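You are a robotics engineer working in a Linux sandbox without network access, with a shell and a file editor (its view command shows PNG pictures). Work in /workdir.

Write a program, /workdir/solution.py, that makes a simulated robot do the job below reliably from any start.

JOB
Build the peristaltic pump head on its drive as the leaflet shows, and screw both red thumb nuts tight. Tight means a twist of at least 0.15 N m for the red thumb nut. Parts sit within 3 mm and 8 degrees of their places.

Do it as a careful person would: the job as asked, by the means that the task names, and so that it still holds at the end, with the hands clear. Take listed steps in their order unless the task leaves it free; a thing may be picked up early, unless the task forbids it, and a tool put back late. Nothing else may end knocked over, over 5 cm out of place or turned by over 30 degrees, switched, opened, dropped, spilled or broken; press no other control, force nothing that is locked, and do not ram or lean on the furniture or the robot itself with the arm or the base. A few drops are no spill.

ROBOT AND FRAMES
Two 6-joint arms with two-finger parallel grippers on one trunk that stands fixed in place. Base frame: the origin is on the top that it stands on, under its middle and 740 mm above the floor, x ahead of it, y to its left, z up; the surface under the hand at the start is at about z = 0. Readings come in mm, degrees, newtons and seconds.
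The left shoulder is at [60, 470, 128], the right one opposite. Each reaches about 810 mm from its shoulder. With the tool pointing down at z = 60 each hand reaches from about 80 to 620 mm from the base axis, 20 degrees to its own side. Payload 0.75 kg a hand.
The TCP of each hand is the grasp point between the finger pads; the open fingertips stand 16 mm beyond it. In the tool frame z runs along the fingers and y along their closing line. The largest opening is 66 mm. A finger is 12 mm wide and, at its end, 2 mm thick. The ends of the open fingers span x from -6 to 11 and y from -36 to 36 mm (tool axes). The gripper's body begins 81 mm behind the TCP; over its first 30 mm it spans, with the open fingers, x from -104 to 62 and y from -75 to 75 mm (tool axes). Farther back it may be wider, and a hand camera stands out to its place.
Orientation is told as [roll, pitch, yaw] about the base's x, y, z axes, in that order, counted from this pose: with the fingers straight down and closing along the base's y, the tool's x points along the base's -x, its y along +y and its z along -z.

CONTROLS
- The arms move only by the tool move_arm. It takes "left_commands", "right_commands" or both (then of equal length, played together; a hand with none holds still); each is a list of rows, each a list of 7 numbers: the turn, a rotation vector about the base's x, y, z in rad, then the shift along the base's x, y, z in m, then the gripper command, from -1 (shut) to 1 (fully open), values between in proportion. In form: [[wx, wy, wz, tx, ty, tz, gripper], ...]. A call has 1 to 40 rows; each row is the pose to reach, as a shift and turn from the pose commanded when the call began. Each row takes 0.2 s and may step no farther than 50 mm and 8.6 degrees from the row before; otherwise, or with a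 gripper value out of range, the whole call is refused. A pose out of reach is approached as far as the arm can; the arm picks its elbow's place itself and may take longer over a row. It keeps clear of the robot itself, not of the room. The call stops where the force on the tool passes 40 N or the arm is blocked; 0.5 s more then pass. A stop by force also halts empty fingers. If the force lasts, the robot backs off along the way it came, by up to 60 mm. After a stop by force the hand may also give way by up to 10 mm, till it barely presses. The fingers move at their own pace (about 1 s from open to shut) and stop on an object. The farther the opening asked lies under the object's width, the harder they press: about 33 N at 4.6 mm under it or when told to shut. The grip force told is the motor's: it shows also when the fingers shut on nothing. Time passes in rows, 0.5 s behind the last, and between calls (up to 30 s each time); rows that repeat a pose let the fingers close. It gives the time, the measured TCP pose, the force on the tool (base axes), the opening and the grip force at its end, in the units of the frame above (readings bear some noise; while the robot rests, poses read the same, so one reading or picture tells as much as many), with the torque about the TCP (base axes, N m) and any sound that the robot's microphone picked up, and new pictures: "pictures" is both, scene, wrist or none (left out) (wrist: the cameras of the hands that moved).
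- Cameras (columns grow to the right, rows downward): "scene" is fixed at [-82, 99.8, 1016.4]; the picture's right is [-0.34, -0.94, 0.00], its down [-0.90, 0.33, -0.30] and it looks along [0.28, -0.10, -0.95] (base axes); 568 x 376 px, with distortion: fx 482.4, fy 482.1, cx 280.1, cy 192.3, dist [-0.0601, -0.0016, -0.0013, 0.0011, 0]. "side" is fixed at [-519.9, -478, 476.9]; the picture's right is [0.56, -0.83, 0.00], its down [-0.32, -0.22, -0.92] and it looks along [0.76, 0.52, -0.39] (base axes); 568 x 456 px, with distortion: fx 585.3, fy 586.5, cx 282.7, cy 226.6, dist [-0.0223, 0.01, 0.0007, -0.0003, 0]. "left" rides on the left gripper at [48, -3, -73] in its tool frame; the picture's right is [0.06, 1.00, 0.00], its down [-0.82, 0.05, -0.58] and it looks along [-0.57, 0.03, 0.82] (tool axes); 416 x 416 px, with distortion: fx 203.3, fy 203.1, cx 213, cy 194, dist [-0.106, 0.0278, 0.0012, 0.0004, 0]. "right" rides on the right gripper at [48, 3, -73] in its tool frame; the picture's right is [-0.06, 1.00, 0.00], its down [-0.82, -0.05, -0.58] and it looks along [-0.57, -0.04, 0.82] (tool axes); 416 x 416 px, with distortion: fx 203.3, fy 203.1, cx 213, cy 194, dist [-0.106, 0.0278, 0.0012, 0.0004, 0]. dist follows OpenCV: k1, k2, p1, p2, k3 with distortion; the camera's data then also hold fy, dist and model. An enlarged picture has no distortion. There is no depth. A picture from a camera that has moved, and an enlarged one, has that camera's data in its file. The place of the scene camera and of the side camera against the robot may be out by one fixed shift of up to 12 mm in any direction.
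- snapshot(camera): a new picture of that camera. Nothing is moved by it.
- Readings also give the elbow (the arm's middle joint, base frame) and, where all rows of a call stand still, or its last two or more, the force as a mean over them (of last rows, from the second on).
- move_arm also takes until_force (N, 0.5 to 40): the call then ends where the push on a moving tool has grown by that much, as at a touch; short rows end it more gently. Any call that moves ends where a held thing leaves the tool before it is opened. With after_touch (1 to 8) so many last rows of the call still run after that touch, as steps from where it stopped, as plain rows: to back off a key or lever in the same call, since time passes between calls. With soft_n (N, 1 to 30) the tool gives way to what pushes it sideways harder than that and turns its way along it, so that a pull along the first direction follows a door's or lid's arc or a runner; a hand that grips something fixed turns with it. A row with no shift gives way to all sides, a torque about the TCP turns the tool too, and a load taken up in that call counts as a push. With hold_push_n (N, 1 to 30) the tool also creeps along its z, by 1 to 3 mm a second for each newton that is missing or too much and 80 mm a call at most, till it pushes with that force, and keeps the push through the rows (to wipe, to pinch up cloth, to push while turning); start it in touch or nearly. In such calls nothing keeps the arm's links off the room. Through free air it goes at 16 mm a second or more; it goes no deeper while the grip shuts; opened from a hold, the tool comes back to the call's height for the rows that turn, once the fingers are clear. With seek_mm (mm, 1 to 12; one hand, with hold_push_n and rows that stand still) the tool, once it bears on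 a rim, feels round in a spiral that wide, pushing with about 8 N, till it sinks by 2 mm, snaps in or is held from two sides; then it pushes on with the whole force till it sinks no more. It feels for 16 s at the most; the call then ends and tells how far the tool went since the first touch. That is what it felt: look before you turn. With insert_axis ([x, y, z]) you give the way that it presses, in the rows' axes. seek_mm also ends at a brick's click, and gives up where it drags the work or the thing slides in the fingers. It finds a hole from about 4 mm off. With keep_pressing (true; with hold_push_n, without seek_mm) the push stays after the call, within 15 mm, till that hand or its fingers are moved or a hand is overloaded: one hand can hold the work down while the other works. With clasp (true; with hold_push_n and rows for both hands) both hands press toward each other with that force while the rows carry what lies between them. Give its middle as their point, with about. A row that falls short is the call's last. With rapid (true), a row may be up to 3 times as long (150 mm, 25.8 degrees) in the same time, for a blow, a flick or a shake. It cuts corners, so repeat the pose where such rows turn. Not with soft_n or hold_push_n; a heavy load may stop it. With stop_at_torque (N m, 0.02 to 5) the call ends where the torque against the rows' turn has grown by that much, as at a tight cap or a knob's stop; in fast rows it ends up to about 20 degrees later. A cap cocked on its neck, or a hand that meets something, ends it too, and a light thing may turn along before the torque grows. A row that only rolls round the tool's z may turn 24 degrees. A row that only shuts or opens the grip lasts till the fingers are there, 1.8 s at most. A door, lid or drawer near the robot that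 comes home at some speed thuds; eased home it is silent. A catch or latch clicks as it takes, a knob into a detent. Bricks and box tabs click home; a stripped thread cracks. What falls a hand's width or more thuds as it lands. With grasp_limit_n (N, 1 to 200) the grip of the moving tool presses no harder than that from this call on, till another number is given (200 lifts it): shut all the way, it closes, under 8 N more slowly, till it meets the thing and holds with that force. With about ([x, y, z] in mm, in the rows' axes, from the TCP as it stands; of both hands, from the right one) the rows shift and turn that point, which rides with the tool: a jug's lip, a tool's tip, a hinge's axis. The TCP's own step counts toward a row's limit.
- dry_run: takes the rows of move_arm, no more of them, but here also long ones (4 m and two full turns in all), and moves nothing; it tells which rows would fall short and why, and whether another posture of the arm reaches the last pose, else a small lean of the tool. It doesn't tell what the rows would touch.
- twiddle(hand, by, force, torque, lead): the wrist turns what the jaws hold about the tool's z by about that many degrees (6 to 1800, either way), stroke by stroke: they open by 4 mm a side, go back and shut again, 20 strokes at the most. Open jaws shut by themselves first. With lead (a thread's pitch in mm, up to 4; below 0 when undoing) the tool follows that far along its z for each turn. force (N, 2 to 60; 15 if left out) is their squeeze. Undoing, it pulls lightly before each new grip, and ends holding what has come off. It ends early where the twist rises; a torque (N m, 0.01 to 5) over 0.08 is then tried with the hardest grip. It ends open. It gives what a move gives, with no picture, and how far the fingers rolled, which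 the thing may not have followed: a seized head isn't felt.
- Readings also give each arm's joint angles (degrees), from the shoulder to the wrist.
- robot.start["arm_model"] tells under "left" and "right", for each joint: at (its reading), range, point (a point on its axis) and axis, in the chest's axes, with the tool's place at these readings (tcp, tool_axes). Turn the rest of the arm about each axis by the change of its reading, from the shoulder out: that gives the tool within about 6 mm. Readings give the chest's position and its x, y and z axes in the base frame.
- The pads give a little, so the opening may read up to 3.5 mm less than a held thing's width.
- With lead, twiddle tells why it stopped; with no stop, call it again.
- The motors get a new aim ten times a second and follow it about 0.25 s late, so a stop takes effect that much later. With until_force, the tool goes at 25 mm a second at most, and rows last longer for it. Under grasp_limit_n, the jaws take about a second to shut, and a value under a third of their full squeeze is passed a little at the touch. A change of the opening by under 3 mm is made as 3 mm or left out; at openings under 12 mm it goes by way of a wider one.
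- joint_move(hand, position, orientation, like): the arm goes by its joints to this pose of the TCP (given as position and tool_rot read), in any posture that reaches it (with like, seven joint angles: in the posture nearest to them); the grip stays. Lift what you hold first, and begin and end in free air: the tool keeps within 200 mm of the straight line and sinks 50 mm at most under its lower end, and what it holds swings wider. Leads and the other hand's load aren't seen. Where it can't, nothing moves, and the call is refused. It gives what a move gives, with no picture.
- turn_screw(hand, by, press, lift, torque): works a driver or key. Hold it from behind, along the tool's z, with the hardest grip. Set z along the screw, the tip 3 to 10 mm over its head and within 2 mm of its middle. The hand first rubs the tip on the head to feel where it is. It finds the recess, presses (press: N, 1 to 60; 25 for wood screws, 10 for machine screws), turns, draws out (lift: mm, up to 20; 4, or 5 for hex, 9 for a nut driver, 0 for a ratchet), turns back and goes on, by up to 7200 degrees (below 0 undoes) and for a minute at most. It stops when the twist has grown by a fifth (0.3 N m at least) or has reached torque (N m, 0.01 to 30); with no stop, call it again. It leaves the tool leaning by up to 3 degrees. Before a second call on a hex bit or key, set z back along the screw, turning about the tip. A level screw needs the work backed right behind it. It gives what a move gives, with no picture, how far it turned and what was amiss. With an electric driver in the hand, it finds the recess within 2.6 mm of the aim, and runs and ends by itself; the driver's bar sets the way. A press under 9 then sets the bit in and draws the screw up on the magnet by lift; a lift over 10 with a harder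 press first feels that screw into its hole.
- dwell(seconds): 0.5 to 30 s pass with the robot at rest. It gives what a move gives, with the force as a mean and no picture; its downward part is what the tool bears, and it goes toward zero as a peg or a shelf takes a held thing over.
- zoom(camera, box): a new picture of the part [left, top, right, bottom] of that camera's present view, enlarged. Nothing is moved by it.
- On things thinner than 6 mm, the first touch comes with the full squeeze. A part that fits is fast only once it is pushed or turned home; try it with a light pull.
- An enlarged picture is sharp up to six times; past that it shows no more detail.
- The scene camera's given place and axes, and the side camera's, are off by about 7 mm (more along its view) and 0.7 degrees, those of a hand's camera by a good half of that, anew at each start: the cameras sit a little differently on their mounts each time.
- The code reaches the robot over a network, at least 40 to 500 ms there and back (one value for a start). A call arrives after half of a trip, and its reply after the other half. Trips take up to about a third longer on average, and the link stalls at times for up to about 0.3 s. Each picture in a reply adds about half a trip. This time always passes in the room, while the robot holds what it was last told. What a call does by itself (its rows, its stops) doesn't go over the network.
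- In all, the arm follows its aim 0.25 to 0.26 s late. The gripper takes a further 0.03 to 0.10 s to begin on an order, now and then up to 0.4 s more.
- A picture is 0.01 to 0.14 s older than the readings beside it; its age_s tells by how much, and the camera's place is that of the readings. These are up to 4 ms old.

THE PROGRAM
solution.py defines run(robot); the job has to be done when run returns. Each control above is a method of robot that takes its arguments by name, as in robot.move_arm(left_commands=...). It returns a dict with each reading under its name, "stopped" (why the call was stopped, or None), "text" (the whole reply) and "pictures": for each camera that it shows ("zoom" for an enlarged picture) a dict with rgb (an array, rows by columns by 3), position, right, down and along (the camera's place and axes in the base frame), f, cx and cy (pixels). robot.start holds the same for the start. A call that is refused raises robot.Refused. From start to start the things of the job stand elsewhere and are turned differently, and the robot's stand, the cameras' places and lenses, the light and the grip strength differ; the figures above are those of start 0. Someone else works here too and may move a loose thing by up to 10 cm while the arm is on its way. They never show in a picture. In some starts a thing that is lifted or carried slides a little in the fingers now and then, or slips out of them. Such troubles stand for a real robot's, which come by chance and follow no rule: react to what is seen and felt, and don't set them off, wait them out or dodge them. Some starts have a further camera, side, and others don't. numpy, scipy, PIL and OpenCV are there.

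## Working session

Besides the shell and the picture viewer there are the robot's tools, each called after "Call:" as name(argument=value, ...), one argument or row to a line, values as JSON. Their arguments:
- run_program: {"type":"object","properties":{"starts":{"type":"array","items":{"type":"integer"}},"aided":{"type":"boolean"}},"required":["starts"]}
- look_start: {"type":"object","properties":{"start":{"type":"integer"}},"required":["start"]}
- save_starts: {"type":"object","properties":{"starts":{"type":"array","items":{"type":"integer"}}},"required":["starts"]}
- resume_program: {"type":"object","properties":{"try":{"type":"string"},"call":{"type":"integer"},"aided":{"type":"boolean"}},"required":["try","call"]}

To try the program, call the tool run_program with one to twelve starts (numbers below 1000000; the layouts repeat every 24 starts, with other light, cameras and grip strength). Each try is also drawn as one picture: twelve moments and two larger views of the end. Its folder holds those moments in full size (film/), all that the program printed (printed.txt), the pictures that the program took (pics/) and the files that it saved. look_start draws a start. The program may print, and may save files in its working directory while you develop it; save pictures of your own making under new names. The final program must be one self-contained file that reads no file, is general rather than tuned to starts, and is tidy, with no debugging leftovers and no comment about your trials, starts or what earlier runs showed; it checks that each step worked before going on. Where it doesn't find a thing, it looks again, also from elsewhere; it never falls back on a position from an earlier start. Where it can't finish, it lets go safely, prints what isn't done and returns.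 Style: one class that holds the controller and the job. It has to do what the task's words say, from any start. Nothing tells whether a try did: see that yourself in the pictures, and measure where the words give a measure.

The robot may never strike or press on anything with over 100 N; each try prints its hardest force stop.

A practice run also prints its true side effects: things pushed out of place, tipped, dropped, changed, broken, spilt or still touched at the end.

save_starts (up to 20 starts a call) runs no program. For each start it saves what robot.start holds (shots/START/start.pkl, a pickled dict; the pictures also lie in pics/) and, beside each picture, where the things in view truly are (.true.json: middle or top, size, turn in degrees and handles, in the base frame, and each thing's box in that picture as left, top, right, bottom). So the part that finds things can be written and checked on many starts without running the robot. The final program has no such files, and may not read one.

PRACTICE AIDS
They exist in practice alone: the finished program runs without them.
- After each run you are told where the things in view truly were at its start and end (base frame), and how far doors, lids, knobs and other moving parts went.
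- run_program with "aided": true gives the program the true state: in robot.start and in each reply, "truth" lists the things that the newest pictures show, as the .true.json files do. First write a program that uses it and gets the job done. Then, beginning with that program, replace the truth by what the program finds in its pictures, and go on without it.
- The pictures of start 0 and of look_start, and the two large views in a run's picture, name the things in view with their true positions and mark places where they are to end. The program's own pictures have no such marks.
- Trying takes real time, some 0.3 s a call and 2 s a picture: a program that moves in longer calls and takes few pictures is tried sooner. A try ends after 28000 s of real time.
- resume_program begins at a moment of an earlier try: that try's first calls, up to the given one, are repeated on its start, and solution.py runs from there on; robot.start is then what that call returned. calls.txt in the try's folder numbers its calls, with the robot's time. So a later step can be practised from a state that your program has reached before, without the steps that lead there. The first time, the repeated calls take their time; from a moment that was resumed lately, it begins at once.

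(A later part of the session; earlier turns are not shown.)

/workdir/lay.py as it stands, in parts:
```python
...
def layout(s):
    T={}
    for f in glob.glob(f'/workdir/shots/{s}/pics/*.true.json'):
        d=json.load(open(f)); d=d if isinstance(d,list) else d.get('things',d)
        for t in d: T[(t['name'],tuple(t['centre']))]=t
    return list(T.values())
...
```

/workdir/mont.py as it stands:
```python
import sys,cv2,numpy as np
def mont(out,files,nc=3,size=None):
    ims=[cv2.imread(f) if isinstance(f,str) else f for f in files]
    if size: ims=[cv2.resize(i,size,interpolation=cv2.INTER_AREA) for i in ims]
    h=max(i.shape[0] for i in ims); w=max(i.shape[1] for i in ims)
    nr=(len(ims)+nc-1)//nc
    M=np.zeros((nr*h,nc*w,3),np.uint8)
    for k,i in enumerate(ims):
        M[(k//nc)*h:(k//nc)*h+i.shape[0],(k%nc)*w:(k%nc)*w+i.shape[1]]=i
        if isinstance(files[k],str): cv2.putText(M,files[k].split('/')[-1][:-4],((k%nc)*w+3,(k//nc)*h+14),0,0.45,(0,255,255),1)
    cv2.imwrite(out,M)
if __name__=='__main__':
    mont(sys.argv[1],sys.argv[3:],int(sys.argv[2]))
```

```bash
cd /workdir && sed -n 260,500p src/m_control.py
```

```text
        part.pose, part.doubt = fit.pose, 0.0
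        return True

    def find(self, kind):
        """The likeliest loose part of a kind; if none is known, the hands go looking for one."""
        if not self.loose(kind) and kind in self.last_seen:
            self.take_stock([self.look(self.face(self.last_seen.pop(kind) * [1, 1, 0], 240))])
        for arm in sorted(self.arms, key=lambda arm: arm is not self.at_work):
            for x, y, yaw in LOOKOUTS[:2]:
                if not self.loose(kind):
                    self.go_over(arm, (x, y * arm.side), 300, yaw * arm.side)
                    self.take_stock([self.look(arm)])
        for arm in sorted(self.arms, key=lambda arm: arm is not self.at_work):
            for x, y, yaw in LOOKOUTS[2:]:
                if not self.loose(kind):
                    self.go_over(arm, (x, y * arm.side), 240, yaw * arm.side)
                    self.take_stock([self.look(arm)])
        if not self.loose(kind):
            raise LookupError("no %s is to be seen" % kind)
        return min(self.loose(kind), key=lambda part: (len(part.barred) > 8, part.doubt > 0 and tilt_of(part.pose) > 45))

    def check_load(self, arm):
        """See how the held part sits in the fingers."""
        part = arm.load
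        view = self.zoom(arm, carry(true_pose(arm) @ part.in_tool, part.shape.middle), part.shape.radius + 10)
        view.pose, view.screens = arm.mount, [(finger, np.eye(4), margin) for finger, _, margin in view.screens[:2]]
        fit = fit_shape(part.shape, part.in_tool, view, (4, 2, 1, 0.6), (3, 0.5, 2, 1, 3, 3))
        if fit.share < SURE:
            guesses = [nudged(part.in_tool, np.array([x, 0, z, 0, tip, 0])) for x, z in ((0, 0), (0, 5), (5, 0), (-5, 0))
                       for tip in (0.0, 0.25, -0.25)]
            fit = max(fit, best_fit(part.kind, guesses, view, 7.0, (5, 0.5, 5, 1, 10, 6)), key=merit)
        if fit.share < LIKELY:
            raise RuntimeError("the %s isn't made out in the fingers" % part.kind)
        part.in_tool = fit.pose

    def check_base(self, arm, base):
        """See where the drive, with all that is on it, is from here; and the rotor, if that is the base."""
        view = self.zoom(arm, carry(self.drive.pose, [0, 14, DECK]), 90)
        fit = fit_shape(self.drive.shape, self.drive.pose, view, (5, 2.5, 1, 0.6), (3, 3, 1.5, 0.5, 0.5, 2),
                        self.screens(self.drive))
        if fit.share < LIKELY:
            raise RuntimeError("the drive isn't where it was")
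        shift = fit.pose @ inverse(self.drive.pose)
        for thing in [self.drive, *self.mounted]:
            thing.pose = shift @ thing.pose
        if base is not self.drive:
            fit = fit_shape(base.shape, base.pose, self.zoom(arm, middle_of(base), 42), (2, 1, 0.6),
                            (1, 1, 0.5, 0.5, 0.5, 2), self.screens(base))
            if fit.share > LIKELY and fit.count > 60:
                base.pose = fit.pose

    # -------- handling parts

    def stages(self, part, seats):
        """Places on the table to set a part down at, from where a hand can bring it to one of the seats."""
        things, places = self.others(part), []
        for spot in free_spots(self.table, part.shape.radius, self.arms, things):
            for yaw in range(0, SYMMETRY[part.kind], 30):
                place = frame(about_z(yaw), spot - about_z(yaw) @ part.shape.middle * [1, 1, 0])
                onward = best_transfer(self.arms, new_thing(part.kind, place), seats, things, part.kind == "nut")
                if onward:
                    places.append((onward.cost, place))
        cheapest = min([cost for cost, _ in places], default=0.0)
        return [place for cost, place in places if cost < cheapest + 4]

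    def fetch(self, kind, seats):
        """Take one step toward having a part of this kind in a hand."""
        part = self.find(kind)
        way = None
        if not part.doubt or tilt_of(part.pose) < 5:
            way = best_transfer(self.arms, part, seats, self.others(part), kind == "nut")
            if not way or way.cost > 14:
                way = best_transfer(self.arms, part, self.stages(part, seats), self.others(part)) or way
        if way:
            self.take(way.arm, part, way.grip)
        elif part.doubt:
            arm = self.face(middle_of(part), 90)
            if self.examine(arm, part):
                self.review(arm, middle_of(part), part)
        else:
            raise LookupError("no hand can get hold of the %s" % kind)

    def take(self, arm, part, grip):
        """Pick a part up, unless a close look shows that it has to be done otherwise."""
        expected, kind = part.pose @ grip.tool, part.kind
        self.travel(arm, backed_off(expected, STANDOFF), grip.opening)
        found = self.examine(arm, part)
        self.review(arm, middle_of(part), part)
        tool = part.pose @ grip.tool
        change = gap(expected, tool)
        if not found or part.kind != kind or np.linalg.norm(change[:3]) > 18 or np.linalg.norm(change[3:]) > 0.25 \
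                or hold_cost(arm, part, part.pose, tool, grip.opening, self.others(part), backed_off) == np.inf:
            return
        if not self.may_go(arm, [backed_off(tool, length) for length in (24, 12, 0, -2)]):
            part.barred.append(tool)
            return
        self.settle(arm, backed_off(tool, 24), 1.0)
        if self.press_on(arm, tool, 14) < 2.5:
            self.settle(arm, tool, 1.5)
            in_tool = inverse(true_pose(arm)) @ part.pose
            self.set_jaws(arm, 0.0)
            if abs(arm.opening + 1.5 - grip.width) < 3:
                in_tool[1, 3] -= carry(in_tool @ grip.tool, [0, 0, 10])[1]
                part.in_tool, part.width, part.opening, part.barred = in_tool, grip.width, grip.opening, []
                arm.load, self.things = part, self.others(part)
                self.slide(arm, raised(tool, STANDOFF if lowest(part.shape, part.pose) > DECK else 30))
                self.check_load(arm)
                return
            self.set_jaws(arm, grip.opening)
        part.barred.append(tool)
        part.doubt = 3.0
        self.slide(arm, backed_off(tool, STANDOFF))

    def let_go(self, arm):
        part, arm.load = arm.load, None
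        part.pose, part.doubt = true_pose(arm) @ part.in_tool, 2.0
        self.things.append(part)
        self.set_jaws(arm, part.opening)
        self.slide(arm, raised(true_pose(arm), STANDOFF), hold=2)

    def set_down(self, arm, places):
        """Put the held part on the table."""
        part = arm.load
        pose = best_put(arm, part, part.in_tool, part.opening, places, self.things)[1]
        if pose is None:
            raise RuntimeError("no place to set the %s down" % part.kind)
        self.travel(arm, raised(pose, STANDOFF) @ inverse(part.in_tool))
        self.check_load(arm)
        goal = pose @ inverse(part.in_tool)
        self.settle(arm, raised(goal, 12), 2.0)
        self.press_on(arm, raised(goal, -12), 10)
        self.let_go(arm)

    def line_up(self, arm, base, seat, height):
        """Hold the part at a height above its seat on the base, by sight; give the tool's pose for the seat."""
        part, goal = arm.load, None
        for _ in range(3):
            self.check_load(arm)
            self.check_base(arm, base)
            spin, step = yaw_of(inverse(base.pose @ seat) @ true_pose(arm) @ part.in_tool), SYMMETRY[part.kind]
            last = goal
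            goal = base.pose @ seat @ frame(about_z(spin if step < 90 else spin - wrap(spin, step))) @ inverse(part.in_tool)
            self.settle(arm, raised(goal, height), 0.6, holes_of(part))
            if last is not None and np.abs(carry(goal, holes_of(part)) - carry(last, holes_of(part))).max() < 1.0:
                break
        return goal

    def insert(self, arm, goal):
        """Lower the held part over its pins, lining it up before each entry; tell whether it went home."""
        entries = ENTRIES[arm.load.kind]
        for entry, following in zip(entries, [*entries[1:], -4.0]):
            self.settle(arm, raised(goal, entry + 3), 0.7, holes_of(arm.load))
            for height in (entry - 6, following + 3):
                if self.press_on(arm, raised(goal, height), 18) > 3.0:
                    return False
        return True

    def seated(self, arm, part, seat):
        """See where a part has come to rest after it was let go; tell whether that is its seat."""
        view = self.zoom(arm, carry(seat, part.shape.middle), part.shape.radius + 14)
        step, spin = SYMMETRY[part.kind], yaw_of(inverse(seat) @ part.pose)
        seat, screens = seat @ frame(about_z(spin - wrap(spin, step))), self.screens(part)
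        fit = max((fit_shape(part.shape, raised(seat, height), view, (3, 2, 1, 0.6), (2, 2, 3, 2, 2, 3), screens)
                   for height in np.arange(0, ENTRIES[part.kind][0] + 6, 5)), key=merit)
        if fit.share < LIKELY:
            self.things, self.last_seen[part.kind] = self.others(part), seat[:3, 3]
            return False
        part.pose, part.doubt = fit.pose, 0.0
        miss = gap(seat, fit.pose)
        return np.linalg.norm(miss[:3]) < 2.0 and np.linalg.norm(miss[3:5]) < 0.06

    def mount(self, arm, base, seats):
        """Put the held part on one of the seats, or else on the table; give that seat once the part is on it."""
        part, places = arm.load, [base.pose @ seat for seat in seats]
        cost, pose, place = best_put(arm, part, part.in_tool, part.opening, places, self.things)
        if cost > 14 or (part.kind == "nut" and tilt_of(part.in_tool) < 174):
            return self.set_down(arm, self.stages(part, places))
        seat, entry = next(seat for seat, one in zip(seats, places) if one is place), ENTRIES[part.kind][0]
        self.travel(arm, raised(pose, entry + 14) @ inverse(part.in_tool))
        for _ in range(4):
            goal = self.line_up(arm, base, seat, entry + 4)
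            if part.kind == "nut":
                return self.screw_on(arm, goal, seat)
            if self.insert(arm, goal):
                break
            self.slide(arm, raised(goal, entry + 8), 6.0)
        else:
            return self.set_down(arm, self.stages(part, places))
        self.let_go(arm)
        if self.seated(arm, part, base.pose @ seat):
            part.loose = False
            self.mounted.append(part)
            return seat
        return None

    def screw_on(self, arm, goal, seat):
        raise LookupError("nut")

    def fit_part(self, kind):
        """Fit one part of a kind, starting over after each setback."""
        base = self.mounted[0] if kind in ("roller", "plate") else self.drive
        seats = [seat for seat in (frame(None, offset) for offset in SEATS[kind])
                 if not any(part.kind == kind and np.linalg.norm((part.pose - base.pose @ seat)[:2, 3]) < 5
                            for part in self.mounted)]
        for _ in range(24):
            arm = next((arm for arm in self.arms if arm.load), None)
            try:
                if not arm:
                    self.fetch(kind, [base.pose @ seat for seat in seats])
                elif self.mount(arm, base, seats) is not None:
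                    return
            except RuntimeError as trouble:
                print(trouble)
        raise LookupError("the %s doesn't go on" % kind)

    def build(self):
        if not self.drive:
            self.survey()
        for kind in ORDER[len(self.mounted):]:
            self.fit_part(kind)


def holes_of(part):
    """Where the mouths of a held part's holes are, in the tool's frame."""
    return carry(part.in_tool, [(*hole, 0.0) for hole in HOLES.get(part.kind, [(0, 0)])])


ORDER = ["rotor", "roller", "roller", "roller", "roller", "plate", "cassette", "nut", "nut"]
SEATS = {"rotor": [(0, 0, COLLAR)], "roller": [(*pin, ROTOR_DISC) for pin in PINS], "plate": [(0, 0, ROTOR_HUB)],
         "cassette": [(0, 0, DECK)], "nut": [(0, 0, SHAFT_TOP), (*STUD, STUD_TOP)]}
```

```bash
cd /workdir && ls runs/020_start1 runs/021_start1 | head -40; tail -40 runs/020_start1/solution.py 2>/dev/null; cat tr.sh; cut -c1-220 runs/021_start1/trace.txt | grep -v '>\|<' | head -70
```

```text
runs/020_start1:
calls.txt
film
film.png
log.pkl
pics
printed.txt
solution.py
state.pkl
trace.txt

runs/021_start1:
calls.txt
film
film.png
log.pkl
pics
printed.txt
solution.py
state.pkl
trace.txt
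        d = cb(arms, sightings)
        R.say('cal', d[:2, 3], '%.1f' % yaw_of(d), *[gap(d, true_pose(s.arm, s.joints) @ s.in_tool) * DEG for s in sightings[-3:]]); return d
    globals().update(fit_shape=fit_shape, best_fit=best_fit, calibrate=calibrate)
def checkpoint(B, extra=None):
    R.say('CHECKPOINT', R.n + BASE_CALL); pickle.dump(({k: v for k, v in vars(B).items() if k != 'robot'}, extra), open('ckpt_%d.pkl' % (R.n + BASE_CALL), 'wb'))
def restore(B, path):
    global BASE_CALL
    d, extra = pickle.load(open(path, 'rb')); vars(B).update(d); BASE_CALL = int(path.split('_')[-1][:-4])
    for t in B.things + [a.load for a in B.arms if a.load]: t.shape = SHAPES[t.kind]
    return extra
BASE_CALL = 0
def run(robot):
    global R
    R = Logged(robot); instrument(); B = PumpBuilder.__new__(PumpBuilder) if 'RESUME' in globals() else PumpBuilder(R); B.robot = R
    try: dev(B)
    except Exception: R.say(traceback.format_exc()); print(traceback.format_exc()[-200:])
    finally:
        R.say('cpu %.0f' % time.process_time()); R.save()
        pickle.dump({k: v for k, v in vars(B).items() if k != 'robot'}, open('state.pkl', 'wb'))
def dev(B): B.build()
RESUME = True
def dev(B):
    name, goal, seat = restore(B, '/workdir/runs/014_start1/ckpt_311.pkl')
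    arm = [a for a in B.arms if a.name == name][0]
    def see():
        r = R.zoom(camera=name, box=[150, 100, 290, 240]); m = [e for e in R.log if e['call'] == 'move_arm'][-1]['r']
        R.say('TRUTH', [(t['centre'], t['yaw'], t['tilt']) for t in r['truth'] if 'nut' in t['name'] and t['centre'][2] > 50], 'tool', true_pose(arm)[:3, 3], 'j6 %.0f' % np.degrees(arm.joints[5]), 'Mz', m[name + '_moment'][2], 't', m['t'])
    def roll(to, **k): return B.steer(arm, [arm.joints, np.append(arm.joints[:5], np.radians(to))], hold=0, **k)
    B.press_on(arm, raised(goal, -6), 10); see()
    arm.load = None
    for k in range(12):
        stopped = roll(-150, grasp_limit_n=14, stop_at_torque=0.1)
        see()
        if stopped or arm.opening < 10: break
        B.set_jaws(arm, 29)
        roll(150)
        t = true_pose(arm); t[:2, 3] = goal[:2, 3]; t[2, 3] = goal[2, 3] - 5.5 - 0.8 * k
        t[:3, :3] = turn(swing_between(t[:3, 2], -UP)) @ t[:3, :3]
        B.settle(arm, t, 0.8)
        B.set_jaws(arm, 0)
#!/bin/bash
# tr.sh RUN FROM TO : trace lines of calls FROM..TO, compact
awk -v a=$2 -v b=$3 '$1>=a && $1<=b' runs/$1/trace.txt | sed 's/ err \[.*//; s/  */ /g; s/\[ /[/g; s/ \]/]/g' | grep -v "^ *[0-9]* *<\(press_on\|may_go\|examine\|find\)\|>find\|>take_stock\|>check_load\|>check_base\|>may_go" | cut -c1-${4:-150}
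  1 mv 1 went [ 0.1 -0.6  0.2] off [ 0.1 -0.6  0.2 -0.2 -0.  -0.3] F [ 0.4 -2.1  0.3] w 28.7 
  2 mv 2 went [-0.2 -0.7  2.8] off [-0.3 -0.7  2.8  0.1 -0.  -0.9] F [ 0.4  1.9 -2.7] w 28.7 
  3  mv 1 went [ 1.7  0.5 -4.4] off [-0.2 -1.2  0.3  0.1  0.1  0.3] F [-0.6 -1.3  3.5] w 28.7 
  4  mv 1 went [ 0.2  0.4 -0.4] off [-0.1 -0.7  0.  -0.   0.  -0.2] F [-0.4 -1.3 -0.7] w 28.7 
  5  mv 1 went [0.1 0.3 0.1] off [ 0.  -0.4  0.1  0.1 -0.   0. ] F [ 1.4 -5.  -1.3] w 28.7 
  6 mv 1 went [-0.4  0.2  0.3] off [-0.4  0.2  0.3  0.   0.1  0.3] F [ 0.6 -5.8 -0.6] w 19.1 14 
  7 TRUTH [([246.0, -5.0, 58.0], 26.0), ([225.0, 40.0, 99.0], 37.0)]
  8 mv 2 went [-0. -0.  0.] off [-0.  -0.   0.  -0.1  0.1  1. ] F [ 1.4 -5.3 -3.3] w 18.8 
  9 mv 2 went [-0.1 -0.3  0.1] off [-0.1 -0.3  0.1 -0.   0.1  0. ] F [ 2.2 -6.3 -3.4] w 18.8 
 10 mv 2 went [-0.3 -0.2  0.2] off [-0.3 -0.2  0.2 -0.1  0.   0.3] F [ 0.3 -3.1 -0.2] w 19.1 
 11 mv 2 went [-0.2 -0.1  0.1] off [-0.2 -0.1  0.1 -0.  -0.  -0. ] F [ 0.1 -3.7  0.4] w 19.1 
 12 mv 2 went [-0.2 -0.1  0.2] off [-0.2 -0.1  0.2  0.1 -0.  -0.1] F [ 0.5 -4.   0.2] w 19.1 
 13 mv 2 went [-0.2  0.3  0.1] off [-0.2  0.3  0.1 -0.1 -0.1 -0.3] F [ 1.5 -4.4  0. ] w 19.1 
 14 mv 2 went [-0.2 -0.   0.1] off [-0.2 -0.   0.1  0.   0.1  0.3] F [ 0.9 -5.7  0.2] w 19.1 
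 15 mv 2 went [-0.1 -0.1  0.1] off [-0.1 -0.1  0.1 -0.  -0.  -0.1] F [-0.7 -1.6 -1.2] w 19.1 
 16 mv 2 went [ 0.  -0.9  0.2] off [ 0.  -0.9  0.2 -0.2 -0.  -0.2] F [ 1.5 -7.1 -0.6] w 19.1 
 17 mv 2 went [-0.4  0.2  0.1] off [-0.4  0.2  0.1  0.1 -0.2  0.1] F [-1.1 -2.8 -0.7] w 19.1 
 18 TRUTH [([246.0, -5.0, 58.0], 26.0), ([225.0, 40.0, 99.0], 19.0)]
 19 mv 1 went [0.7 0.8 0.5] off [ 0.7  0.8  0.5  0.3 -0.2 -0.7] F [ 1.  -1.7 -2.1] w 29.0 
 20 mv 2 went [-0.1  0.4 -0.1] off [-0.1  0.3 -0.1 -0.   0.1 -0.9] F [ 0.2 -0.4 -2.6] w 29.0 
 21  mv 1 went [ 1.1 -0.3 -1. ] off [-0.3 -0.5  1.  -0.1 -0.2  0.3] F [ 3.3 -7.   1.6] w 29.0 
 22  mv 1 went [ 0.3  0.9 -0.9] off [0.1 0.3 0.1 0.1 0.1 0.3] F [-0.9  3.2 -1.4] w 29.0 
 23 mv 1 went [ 0.2 -0.6  0.2] off [ 0.2 -0.6  0.2 -0.2 -0.1 -0. ] F [ 1.3 -4.6 -0.7] w 18.8 200 
 24 TRUTH [([246.0, -5.0, 58.0], 26.0), ([225.0, 40.0, 99.0], 19.0)]
 25 mv 2 went [-0. -0. -0.] off [-0.  -0.  -0.  -0.1  0.   1. ] F [ 1.4 -3.6 -0.1] w 18.8 
 26 mv 2 went [-0.1 -0.2  0.1] off [-0.1 -0.2  0.1  0.   0.   0.6] F [ 0.4 -3.1 -0.7] w 18.8 
 27 mv 2 went [-0.1 -0.1  0. ] off [-0.1 -0.1  0.  -0.1  0.2 -0.2] F [-0.6  0.5 -0.2] w 18.8 
 28 mv 2 went [-0.1 -0.1  0.1] off [-0.1 -0.1  0.1 -0.1 -0.  -0.3] F [-1.2  0.3  0.5] w 18.8 
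 29 mv 2 went [-0.1 -0.1  0. ] off [-0.1 -0.1  0.   0.   0.  -0.2] F [-2.2  1.2 -0.2] w 18.5 
 30 mv 2 went [ 0.1 -0.3 -0. ] off [ 0.1 -0.3 -0.   0.  -0.1  0.2] F [-1.  -0.2 -1. ] w 18.5 
 31 mv 2 went [ 0.  -0.1  0.1] off [ 0.  -0.1  0.1 -0.   0.   0.6] F [ 0.6 -4.8  0.2] w 18.5 
 32 mv 2 went [-0.2 -0.1  0. ] off [-0.2 -0.1  0.   0.  -0.   0.3] F [-2.3  1.2  0.6] w 18.5 
 33 mv 2 went [-0.1 -0.1 -0. ] off [-0.1 -0.1 -0.   0.  -0.   0.4] F [ 0.6 -5.  -0.3] w 18.5 
 34 mv 2 went [-0.2 -0.1 -0. ] off [-0.2 -0.1 -0.  -0.1  0.   0.2] F [ 0.9 -7.7  2.9] w 18.5 
 35 mv 2 went [-0.1  0.1 -0. ] off [-0.1  0.1 -0.   0.  -0.   0.3] F [-0.3 -2.8 -0.1] w 18.5 
 36 mv 2 went [-0.2 -0.   0. ] off [-0.2  0.   0.   0.1  0.   0.2] F [-2.6  0.7  0. ] w 18.5 
 37 mv 2 went [ 0.  -0.2 -0. ] off [ 0.  -0.2 -0.  -0.1  0.   0.1] F [-0.6 -4.8  1.3] w 18.8 
 38 TRUTH [([246.0, -5.0, 58.0], 26.0), ([225.0, 40.0, 99.0], 3.0)]
 39 mv 1 went [ 0.5  0.9 -0.6] off [ 0.5  0.9 -0.6  0.1 -0.1 -1.5] F [-0.1 -4.3  0.9] w 28.7 
 40 TRUTH [([246.0, -5.0, 58.0], 26.0), ([225.0, 40.0, 99.0], 3.0)]
 40 cpu 1
```

```bash
cd /workdir && cut -c1-200 runs/020_start1/trace.txt | grep -v '>set\|<' | head -90; cat n1.py; cat lib.py
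```

```text
  0 >press_on L [223.5  39.4 117. ] 10
  1  mv 3 went [-0.2 -0.1 -6. ] off [-0.3 -0.4  2.1 -0.1 -0.3  0.1] F [ 2.1 -8.3  1.1] w 18.5 10 
  2  mv 1 went [-0.1  0.2 -1.2] off [-0.4 -0.3  0.9 -0.2 -0.1 -0. ] F [-0.1 -0.4 -0.8] w 18.5 10 
  3 TRUTH [([225.0, 40.0, 106.0], 71.0, 1)] tool [223.1  39.2 117.9] j6 -53 Mz -0.03 t 484.1
  4 mv 2 went [-0.6  0.2 -0.9] off [-0.5  0.1 -0.9 -0.  -0.   0.5] F [ 0.7 -5.2  2.2] w 18.8 14 0.1 
  5 TRUTH [([225.0, 40.0, 105.0], -26.0, 0)] tool [222.5  39.4 117. ] j6 -149 Mz 0.07 t 486.6
  6 mv 1 went [0.1 0.2 0. ] off [ 0.1  0.2  0.  -0.   0.1 -0.2] F [ 0.3 -0.8  0.5] w 28.7 
  7 mv 2 went [ 0.2  0.2 -0.6] off [ 0.1  0.1 -0.6 -0.1  0.2 -0.4] F [-0.1  0.  -0.3] w 28.7 
  8  mv 1 went [1.5 0.2 0.2] off [ 0.8  0.4 -0.8 -0.1  0.   0.1] F [-2.2  6.5 -1.9] w 28.7 
  9  mv 1 went [-0.1 -0.2  0.1] off [ 0.7  0.2 -0.7 -0.2 -0.   0.1] F [-1.7  6.5 -1.4] w 28.7 
 10 mv 1 went [-1.3 -0.4  0.2] off [-1.3 -0.4  0.2  0.3 -0.2  0.1] F [-3.3  6.1  2.7] w 18.8 
 11 mv 2 went [-0.4 -0.  -0.9] off [-0.4  0.  -0.9  0.3  0.1  0.7] F [-1.   2.1  4.4] w 18.8 14 0.1 
 12 TRUTH [([225.0, 40.0, 104.0], 36.0, 0)] tool [222.5  39.4 116. ] j6 -149 Mz 0.04 t 500.2
 13 mv 1 went [ 0.1 -0.1 -0. ] off [ 0.1 -0.1 -0.   0.1 -0.1 -0.4] F [-0.9  2.1  0.5] w 29.0 
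 14 mv 2 went [0.7 0.1 0.1] off [ 0.6  0.   0.1 -0.   0.1 -0.6] F [-0.9  1.6  0.1] w 29.0 
 15 mv 1 went [-0.4 -0.1 -0.1] off [-0.4 -0.1 -0.1  0.  -0.   0.6] F [-0.7  1.8  2.5] w 19.1 
 16 mv 2 went [-0.2 -0.1 -1.1] off [-0.2 -0.1 -1.1  0.2  0.1  0.6] F [-2.   3.3  1.7] w 18.8 14 0.1 
 17 TRUTH [([225.0, 40.0, 103.0], 97.0, 0)] tool [222.7  39.2 114.9] j6 -149 Mz 0.01 t 511.0
 18 mv 1 went [ 0.1 -0.1 -0. ] off [ 0.1 -0.1 -0.  -0.1 -0.1 -0.8] F [-2.   2.8  0. ] w 29.0 
 19 mv 2 went [ 1.2 -0.5  0.2] off [ 1.2 -0.5  0.2 -0.2  0.  -0.4] F [ 0.2 -1.   0.5] w 29.0 
 20  mv 1 went [-0.9  2.1 -1.2] off [-0.4  1.3 -2.   0.4  0.2  0.3] F [ 2.3 -6.6  1.3] w 29.0 
 21  mv 1 went [ 0.5 -0.8  3.8] off [ 0.1  0.5  1.8 -0.2 -0.  -0. ] F [ 0.2 -0.5 -3.1] w 29.0 
 22 mv 1 went [-0.7 -1.2  0.6] off [-0.7 -1.2  0.6 -0.1 -0.1 -0.2] F [ 1.  -1.8 -1.5] w 19.1 
 23 mv 2 went [0.2 0.1 0.1] off [ 0.2  0.2  0.1  0.  -0.1  0.8] F [-0.2 -2.3 -0.2] w 19.1 14 0.1 
 24 TRUTH [([225.0, 40.0, 102.0], 158.0, 0)] tool [223.2  38.8 118.4] j6 -149 Mz 0.01 t 523.8
 25 mv 1 went [ 0.5 -0.7  1.2] off [ 0.5 -0.7  1.2 -0.3 -0.2 -0.7] F [ 0.3 -0.9 -2.9] w 29.0 
 26 mv 2 went [ 0.4 -0.4  1.9] off [ 0.4 -0.4  1.9 -0.2 -0.2 -0.5] F [ 1.  -4.8 -0.8] w 29.0 
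 27  mv 1 went [-0.8  3.  -6.6] off [-0.2  1.3 -0.2  0.  -0.1  0.1] F [ 0.  -0.5  2.3] w 29.0 
 28  mv 1 went [ 0.5 -0.8 -0.1] off [ 0.3  0.4 -0.3  0.2 -0.   0.1] F [-2.4  6.7 -0.8] w 29.0 
 29 mv 1 went [-1.  -0.4 -0.2] off [-1.  -0.4 -0.2 -0.1  0.1 -0.1] F [-2.7  5.5 -0.1] w 19.5 
 30 mv 2 went [-0.1 -0.1 -0.6] off [-0.1 -0.1 -0.6  0.2  0.2  0.5] F [-3.3  6.5  1. ] w 19.1 14 0.1 
 31 TRUTH [([225.0, 40.0, 102.0], -139.0, 0)] tool [222.8  39.4 114. ] j6 -150 Mz 0.03 t 536.8
 32 mv 1 went [ 0.4 -0.1  0.1] off [ 0.4 -0.1  0.1 -0.   0.  -0.4] F [-2.4  5.1 -1.5] w 29.0 
 33 mv 2 went [ 1.2 -1.1  0.5] off [ 1.2 -1.1  0.5 -0.2 -0.1 -0.5] F [0.  1.8 0.6] w 29.0 
 34  mv 1 went [-0.4  1.6 -2. ] off [ 0.4  0.4 -1.8  0.1 -0.1  0.3] F [ 1.8 -4.  -0.5] w 29.0 
 35 mv 1 went [-0.6  0.7  0. ] off [-0.6  0.7  0.   0.2  0.2 -0. ] F [ 1.5 -5.   0.9] w 19.1 
 36 mv 2 went [-1.1 -0.8 -0.6] off [-1.  -0.7 -0.6 -0.1 -0.2  0.4] F [ 0.8 -2.3 -0.9] w 18.8 14 0.1 
 37 TRUTH [([225.0, 40.0, 101.0], -83.0, 0)] tool [222.3  39.7 112. ] j6 -149 Mz 0.02 t 548.9
 38 mv 1 went [ 0.3  0.2 -0. ] off [ 0.3  0.2 -0.  -0.  -0.1 -0.4] F [ 1.6 -4.  -1.1] w 28.7 
 39 mv 2 went [-0.2  0.6  0.1] off [-0.3  0.5  0.1  0.2  0.2 -0.5] F [ 0.8 -2.2 -0.1] w 28.7 
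 40  mv 1 went [ 1.3 -2.   2.3] off [ 0.  -0.9  0.9 -0.1 -0.1  0.2] F [ 0.4 -2.1 -0.8] w 28.7 
 41  mv 1 went [0.5 0.1 0.5] off [ 0.6 -0.8  1.3 -0.3 -0.2  0.2] F [ 2.3 -5.  -1. ] w 28.7 
 42  mv 1 went [-1.4  2.2 -2.3] off [-0.8  1.4 -1.   0.1  0.4  0.1] F [ 1.2 -5.7 -0.3] w 28.7 
 43  mv 1 went [ 1.3 -0.6  1.2] off [ 0.5  0.7  0.3  0.1 -0.1  0.1] F [-0.6  2.  -2.6] w 28.7 
 44  mv 1 went [-0.3 -1.5  0.6] off [ 0.3 -0.8  0.8 -0.2 -0.  -0.1] F [-1.7  3.  -0.6] w 28.7 
 45  mv 1 went [-0.   0.6  0. ] off [ 0.2 -0.2  0.9 -0.1  0.  -0.1] F [-0.2 -0.3  1.1] w 28.7 
 46 mv 1 went [-0.8  0.7 -0.6] off [-0.8  0.7 -0.6  0.3  0.  -0.1] F [-0.9  1.2  3. ] w 18.8 
 47 mv 2 went [-0.7 -0.4 -1.1] off [-0.6 -0.3 -1.1  0.1 -0.1  0.3] F [-1.5  1.6  3.7] w 18.8 14 0.1 
 48 TRUTH [([225.0, 40.0, 100.0], -24.0, 0)] tool [222.3  39.6 112.7] j6 -150 Mz 0.0 t 566.5
 49 mv 1 went [ 0.5  0.2 -0.1] off [ 0.5  0.2 -0.1  0.1 -0.1 -0.4] F [0.  1.5 1.5] w 29.0 
 50 mv 2 went [-0.   0.5 -0.3] off [-0.1  0.4 -0.3  0.1  0.2 -0.6] F [ 0.7 -0.9  1. ] w 29.0 
 51  mv 1 went [ 1.2 -0.2 -0.3] off [ 0.4  0.7 -0.7  0.2 -0.1  0.4] F [-2.3  3.1 -1.3] w 29.0 
 52  mv 1 went [-0.3 -0.8  0.8] off [ 0.1 -0.1  0.1 -0.  -0.   0.2] F [-1.8  3.4 -1.3] w 29.0 
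 53 mv 1 went [-0.8 -1.1  0.3] off [-0.8 -1.1  0.3 -0.2  0.1 -0.1] F [-0.8 -1.4  0.1] w 18.8 
 54 mv 2 went [ 0.6  0.4 -0.5] off [ 0.6  0.5 -0.5  0.1 -0.2  1. ] F [-0.3  2.  -2.5] w 18.8 14 0.1 
 55 TRUTH [([225.0, 40.0, 99.0], 37.0, 0)] tool [223.5  38.6 112.6] j6 -149 Mz 0.07 t 579.1
 56 mv 1 went [ 0.2 -0.7 -0.1] off [ 0.2 -0.7 -0.1 -0.2  0.  -0.8] F [ 0.4 -2.3 -1.2] w 28.7 
 57 mv 2 went [-0.4 -0.7  1.3] off [-0.4 -0.8  1.3 -0.1 -0.  -0.7] F [-0.7  2.5 -2. ] w 28.7 
 58  mv 1 went [ 0.3  2.2 -0.5] off [ 0.1 -0.   1.3  0.   0.   0.3] F [ 0.7 -3.8  0.2] w 28.7 
 59 mv 1 went [-0.4  1.1 -0.6] off [-0.4  1.1 -0.6  0.1  0.2 -0. ] F [ 1.6 -6.6  5.9] w 19.1 
 60 mv 2 went [ 5.6 -4.7  2.4] off [ 5.7 -4.6  2.4 -1.5 -0.9  3.4] F [-1.4 -1.3 -1.4] w 0.0 14 0.1 w 15 (left hand): the held thing left the tool; the comma
 61 TRUTH [([221.0, 46.0, 99.0], 11.0, 0)] tool [228.9  35.8 115.1] j6 -147 Mz 0.03 t 591.6
 61 cpu 2
import sys
from lib import *
d,extra=pickle.load(open('runs/014_start1/ckpt_311.pkl','rb')); arm=[a for a in d['arms'] if a.name=='left'][0]; drive=d['drive']
ims=[]
def views(run):
    log=pickle.load(open('runs/%s/log.pkl'%run,'rb'))
    for e in log:
        if 'r' in e and 'left_position' in e['r']: take_readings(arm,e['r'])
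        if e['call']=='zoom':
            v=view_of(e['r']['pictures']['zoom']); v.arm,v.joints,v.opening=arm,arm.joints,arm.opening; placed(v)
            yield e['n'],v,[t for t in e['r']['truth'] if 'nut' in t['name'] and t['centre'][2]>50][0]
for run in ('020_start1','021_start1'):
  for n,v,t in views(run):
    if run=='020_start1' and n==61: continue
    g=drive.pose@frame(None,(0,64,t['centre'][2]-7))
    f=fit_shape(SHAPES['nut'],g,v,(3,2,1,.6),(2,2,3,2,2,3)); f2=fit_shape(SHAPES['nut'],g,v,(3,2,1,.6),(.3,.3,3,.5,.5,3))
    print(run,n,t['centre'][2],'%.2f/%d'%(f.share,f.count),gap(g,f.pose)*[1,1,1,57,57,57],f.error[:3],'| %.2f'%f2.share,gap(g,f2.pose)[:3],'tool frame',carry(inverse(v.tool),f.pose[:3,3]),v.opening)
    if (run,n) in (('020_start1',3),('020_start1',48),('021_start1',40)): ims.append(draw(v,f,3)[200:900,300:850])
cv2.imwrite('/tmp/a.png',np.hstack(ims))
import glob,pickle,time,sys
for _f in sorted(glob.glob('/workdir/src/*.py')): exec(compile(open(_f).read(),_f,'exec'))
from mont import mont
np.set_printoptions(precision=2,suppress=True,linewidth=200)
def draw(view,fit,k=2,base=None):
    im=cv2.resize(view.rgb[...,::-1].astype(np.uint8),None,fx=k,fy=k,interpolation=cv2.INTER_CUBIC) if base is None else base
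    for m in [fit.match] if fit.match else []:
        if m.view is not view: continue
        u=project(view,carry(fit.pose,m.points)); ms=misses(m,fit.pose)
        for p,e,w in zip(u,ms,m.weight):
            c=(0,255,0) if abs(e)<m.slack and w>0.25 else (0,0,255)
            cv2.circle(im,(int(round((p[0]+.5)*k*4-2)),int(round((p[1]+.5)*k*4-2))),4,c,-1,cv2.LINE_AA,2)
    return im
```

```bash
cd /workdir && cat lay.py sv.py; python3 - <<'E'
from lay import *
for s in range(24):
    L=layout(s)
    print(s, '; '.join('%s %d,%d%s'%(t['name'].split()[-1][:5],t['centre'][0],t['centre'][1],(' y%d'%t['yaw']) if 'drive' in t['name'] or 'leaf' in t['name'] else '') for t in L))
E
```

```text
import json,glob,numpy as np,cv2,pickle
from mont import mont
def layout(s):
    T={}
    for f in glob.glob(f'/workdir/shots/{s}/pics/*.true.json'):
        d=json.load(open(f)); d=d if isinstance(d,list) else d.get('things',d)
        for t in d: T[(t['name'],tuple(t['centre']))]=t
    return list(T.values())
if __name__=='__main__':
    print(layout(0)[0])
    ims=[]
    for s in range(24):
        im=np.full((400,400,3),255,np.uint8); k=0.36
        f=lambda p:(int(200-p[1]*k),int(250-p[0]*k)) if s!=2 else (int(200-p[1]*k),int(180-p[0]*k))
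        cv2.circle(im,f((0,0)),int(55*k),(0,0,0),1)
        cam=pickle.load(open(f'shots/{s}/start.pkl','rb'))['pictures']['scene']['position']
        cv2.line(im,f((0,0)),f(cam[:2]*300/cam[2]),(0,0,0),2)
        for sg in (1,-1): cv2.circle(im,f((60,470*sg)),int(570*k),(200,200,200),1); cv2.circle(im,f((60,470*sg)),int(100*k),(0,0,0),1)
        n={}
        for t in layout(s):
            n[t['name']]=n.get(t['name'],0)+1
            c=np.array(t['centre'][:2]); a=np.radians(t['yaw']); R=np.array([[np.cos(a),-np.sin(a)],[np.sin(a),np.cos(a)]]); z=np.array(t['size'][:2])/2
            col={'rotor':(255,0,0),'rotor plate':(255,160,0),'roller':(0,160,0),'red thumb nut':(0,0,255),'tube cassette':(0,0,0)}.get(t['name'],(128,128,128))
            if t['name'] in('rotor','rotor plate','roller','red thumb nut'): cv2.circle(im,f(c),int(z[0]*k)+1,col,-1)
            else:
                cv2.polylines(im,[np.array([f(c+R@(z*q)) for q in ((1,1),(1,-1),(-1,-1),(-1,1))])],True,col,1,cv2.LINE_AA)
                cv2.line(im,f(c),f(c+R@[0,z[1]]),col,1)
        cv2.putText(im,f"{s} r{n.get('roller',0)} n{n.get('red thumb nut',0)} all{sum(n.values())}",(3,14),0,.5,(0,0,0)); cv2.rectangle(im,(0,0),(399,399),(0,0,0))
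        ims.append(im[:320])
    mont('/tmp/m.png',ims,5)
    for s in range(24):
        print(s,[(t['centre'],t['yaw'],t['size']) for t in layout(s) if 'leaflet' in t['name']])
from lib import *
from lay import layout
STARTS=(0,2,3,4,7,8,10,11,13,18,22,23)
def load(s):
    L=pickle.load(open(f'/workdir/runs/007_start{s}/log.pkl','rb'))
    st=L[0]['r']; arms={n:new_arm(n,st) for n in ('right','left')}
    out=SimpleNamespace(arms=arms,fingers={},survey=[],start=st); tag=None
    for e in L[1:]:
        if e['call']=='note': tag=e; continue
        r=e['r']
        if e['call']=='move_arm':
            for a in arms.values(): take_readings(a,r)
            continue
        pic=list(r['pictures'].values())[0]
        if tag['tag']=='scene': out.scene=view_of(pic); continue
        a=arms[tag['hand']]; v=view_of(pic); v.arm,v.joints,v.opening=a,a.joints,a.opening; placed(v)
        if tag['tag']=='fingers': out.fingers[a.name]=v
        elif e['call']=='snapshot': out.survey.append([v])
        else: out.survey[-1].append(v)
    return out
0 drive 170,34 y133; rotor 100,-216; plate 183,-220; rolle 9,-228; rolle 322,-139; rolle 207,-308; rolle 26,-78; casse 273,300; nut 10,186; nut 252,199; leafl 491,84 y-96; rest 177,-176
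1 drive 247,-5 y26; rotor 215,-365; plate 202,-268; rolle 90,-323; rolle 283,-145; rolle 116,-174; rolle 94,42; casse 259,295; nut 181,175; nut 28,210; leafl 505,72 y-90; rest 201,-224
2 drive 149,-66 y94; rotor 2,128; plate 236,230; rolle 280,-106; rolle 127,71; rolle 86,260; rolle 198,354; casse 30,-284; nut 319,-154; nut 210,-340; rest 238,186
3 drive 190,-8 y-91; rotor -39,-278; plate 204,-237; rolle -82,-62; rolle 119,-237; rolle 16,-77; rolle 98,-279; casse 147,216; nut 78,-2; nut -54,141
4 drive 276,93 y1; rotor 122,-23; plate 285,-185; rolle 65,-89; rolle 74,-284; rolle 48,-230; rolle 216,-317; casse 53,228; nut 158,194; nut 153,-18; leafl 476,-40 y-89; rest 269,-144
5 drive 196,77 y177; rotor 1,-192; plate 287,-247; rolle -20,192; rolle 71,173; rolle 188,-277; rolle 268,-55; casse 134,273; nut -2,337; nut 6,142; leafl 497,19 y-92; rest 283,-204
6 drive 267,118 y-4; rotor 15,-217; plate 163,-254; rolle 119,-15; rolle 112,145; rolle 239,-95; rolle 284,-31; casse 133,308; nut 20,308; nut 53,166; leafl 464,8 y-90; rest 165,-210
7 drive 194,60 y-90; rotor 36,-147; plate 200,-210; rolle 131,-48; rolle 117,-291; rolle 285,-80; rolle 253,-290; casse 164,275; nut 53,310; nut 126,-85; leafl 442,-37 y-89; rest 198,-166
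8 drive 225,49 y-9; rotor 129,-98; plate 183,-194; rolle 38,-108; rolle 326,-281; rolle 97,-318; rolle 278,-243; casse 105,238; nut 20,141; nut 191,229; leafl 425,42 y-90; rest 178,-151
9 drive 214,60 y124; rotor 190,-161; plate 274,-227; rolle 92,-249; rolle 238,-331; rolle 85,-179; rolle 131,-122; casse 120,270; nut 231,291; nut -9,160; leafl 453,100 y-85; rest 269,-183
10 drive 223,10 y-103; rotor 251,-346; plate 173,-223; rolle 286,-349; rolle 35,-267; rolle 115,-325; rolle 4,-105; casse 100,218; nut 250,193; nut 6,125; rest 173,-179
11 drive 190,75 y0; rotor -17,-157; plate 253,-218; rolle 108,-148; rolle 130,-55; rolle 298,-324; rolle 2,-253; casse 99,281; nut 188,189; nut 297,315; rest 263,-175; leafl 463,137 y-89
12 drive 192,-48 y-10; rotor 107,-285; plate 253,-352; rolle 23,-116; rolle 119,117; rolle 42,-183; rolle 177,-162; casse 265,205; nut 153,345; nut 115,236; rest 245,-309; leafl 497,-65 y-93
13 drive 266,106 y16; rotor 162,-317; plate 90,-171; rolle 82,-314; rolle 100,135; rolle 190,-115; rolle 206,-26; casse 217,313; nut 116,199; nut 90,97; leafl 500,74 y-86
14 drive 194,60 y-90; rotor 260,-138; plate 211,-242; rolle 228,-65; rolle 69,-196; rolle 138,-262; rolle 48,-284; casse 130,260; nut 33,98; nut 134,-80; rest 212,-198
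15 drive 243,-23 y53; rotor 29,-204; plate 213,-301; rolle 314,-160; rolle 1,-291; rolle 112,-295; rolle 75,-12; casse 232,277; nut 42,130; nut 293,156; rest 220,-258; leafl 502,52 y-87
16 drive 235,24 y-179; rotor 51,-260; plate 218,-225; rolle 1,-138; rolle 6,162; rolle 120,22; rolle 58,-95; casse 194,219; nut 294,396; nut 29,220; leafl 443,-10 y-90; rest 232,-183
17 drive 234,60 y88; rotor 24,-229; plate 177,-230; rolle 250,-73; rolle 35,-306; rolle 73,87; rolle 120,-39; casse 102,230; nut 254,240; nut 212,305; leafl 441,24 y-93; rest 172,-187
18 drive 267,123 y-4; rotor 289,-95; plate 191,-127; rolle 156,58; rolle 95,-241; rolle 64,-120; rolle 82,-172; casse 60,171; nut 18,277; nut 248,327; leafl 459,65 y-89; rest 181,-84
19 drive 147,50 y-86; rotor 12,-282; plate 98,-215; rolle -61,-57; rolle 268,58; rolle 247,-62; rolle 28,100; casse 181,297; nut 207,187; nut -18,127; leafl 430,112 y-80; rest 101,-172
20 drive 268,38 y-175; rotor 32,-186; plate 311,-203; rolle 148,-313; rolle 82,-286; rolle 121,-27; rolle 209,-278; casse 277,236; nut 73,-2; nut 168,156; rest 304,-160; leafl 491,80 y-86
21 drive 231,56 y164; rotor 34,-171; plate 284,-227; rolle 115,-16; rolle 113,74; rolle 13,-233; rolle 149,-89; casse 207,295; nut 96,225; nut -9,242; leafl 487,-3 y-87; rest 293,-184
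22 drive 149,96 y-170; rotor 58,-312; plate 260,-217; rolle 122,222; rolle 164,-73; rolle 65,-293; rolle 300,19; casse 240,284; nut 294,115; nut 112,-62; leafl 436,51 y-87; rest 255,-173
23 drive 216,-50 y-122; rotor 61,-330; plate 208,-302; rolle 65,69; rolle 72,-170; rolle 69,-310; rolle 280,-437; casse 266,155; nut 77,148; nut 107,355; rest 207,-258; leafl 478,-82 y-86
```

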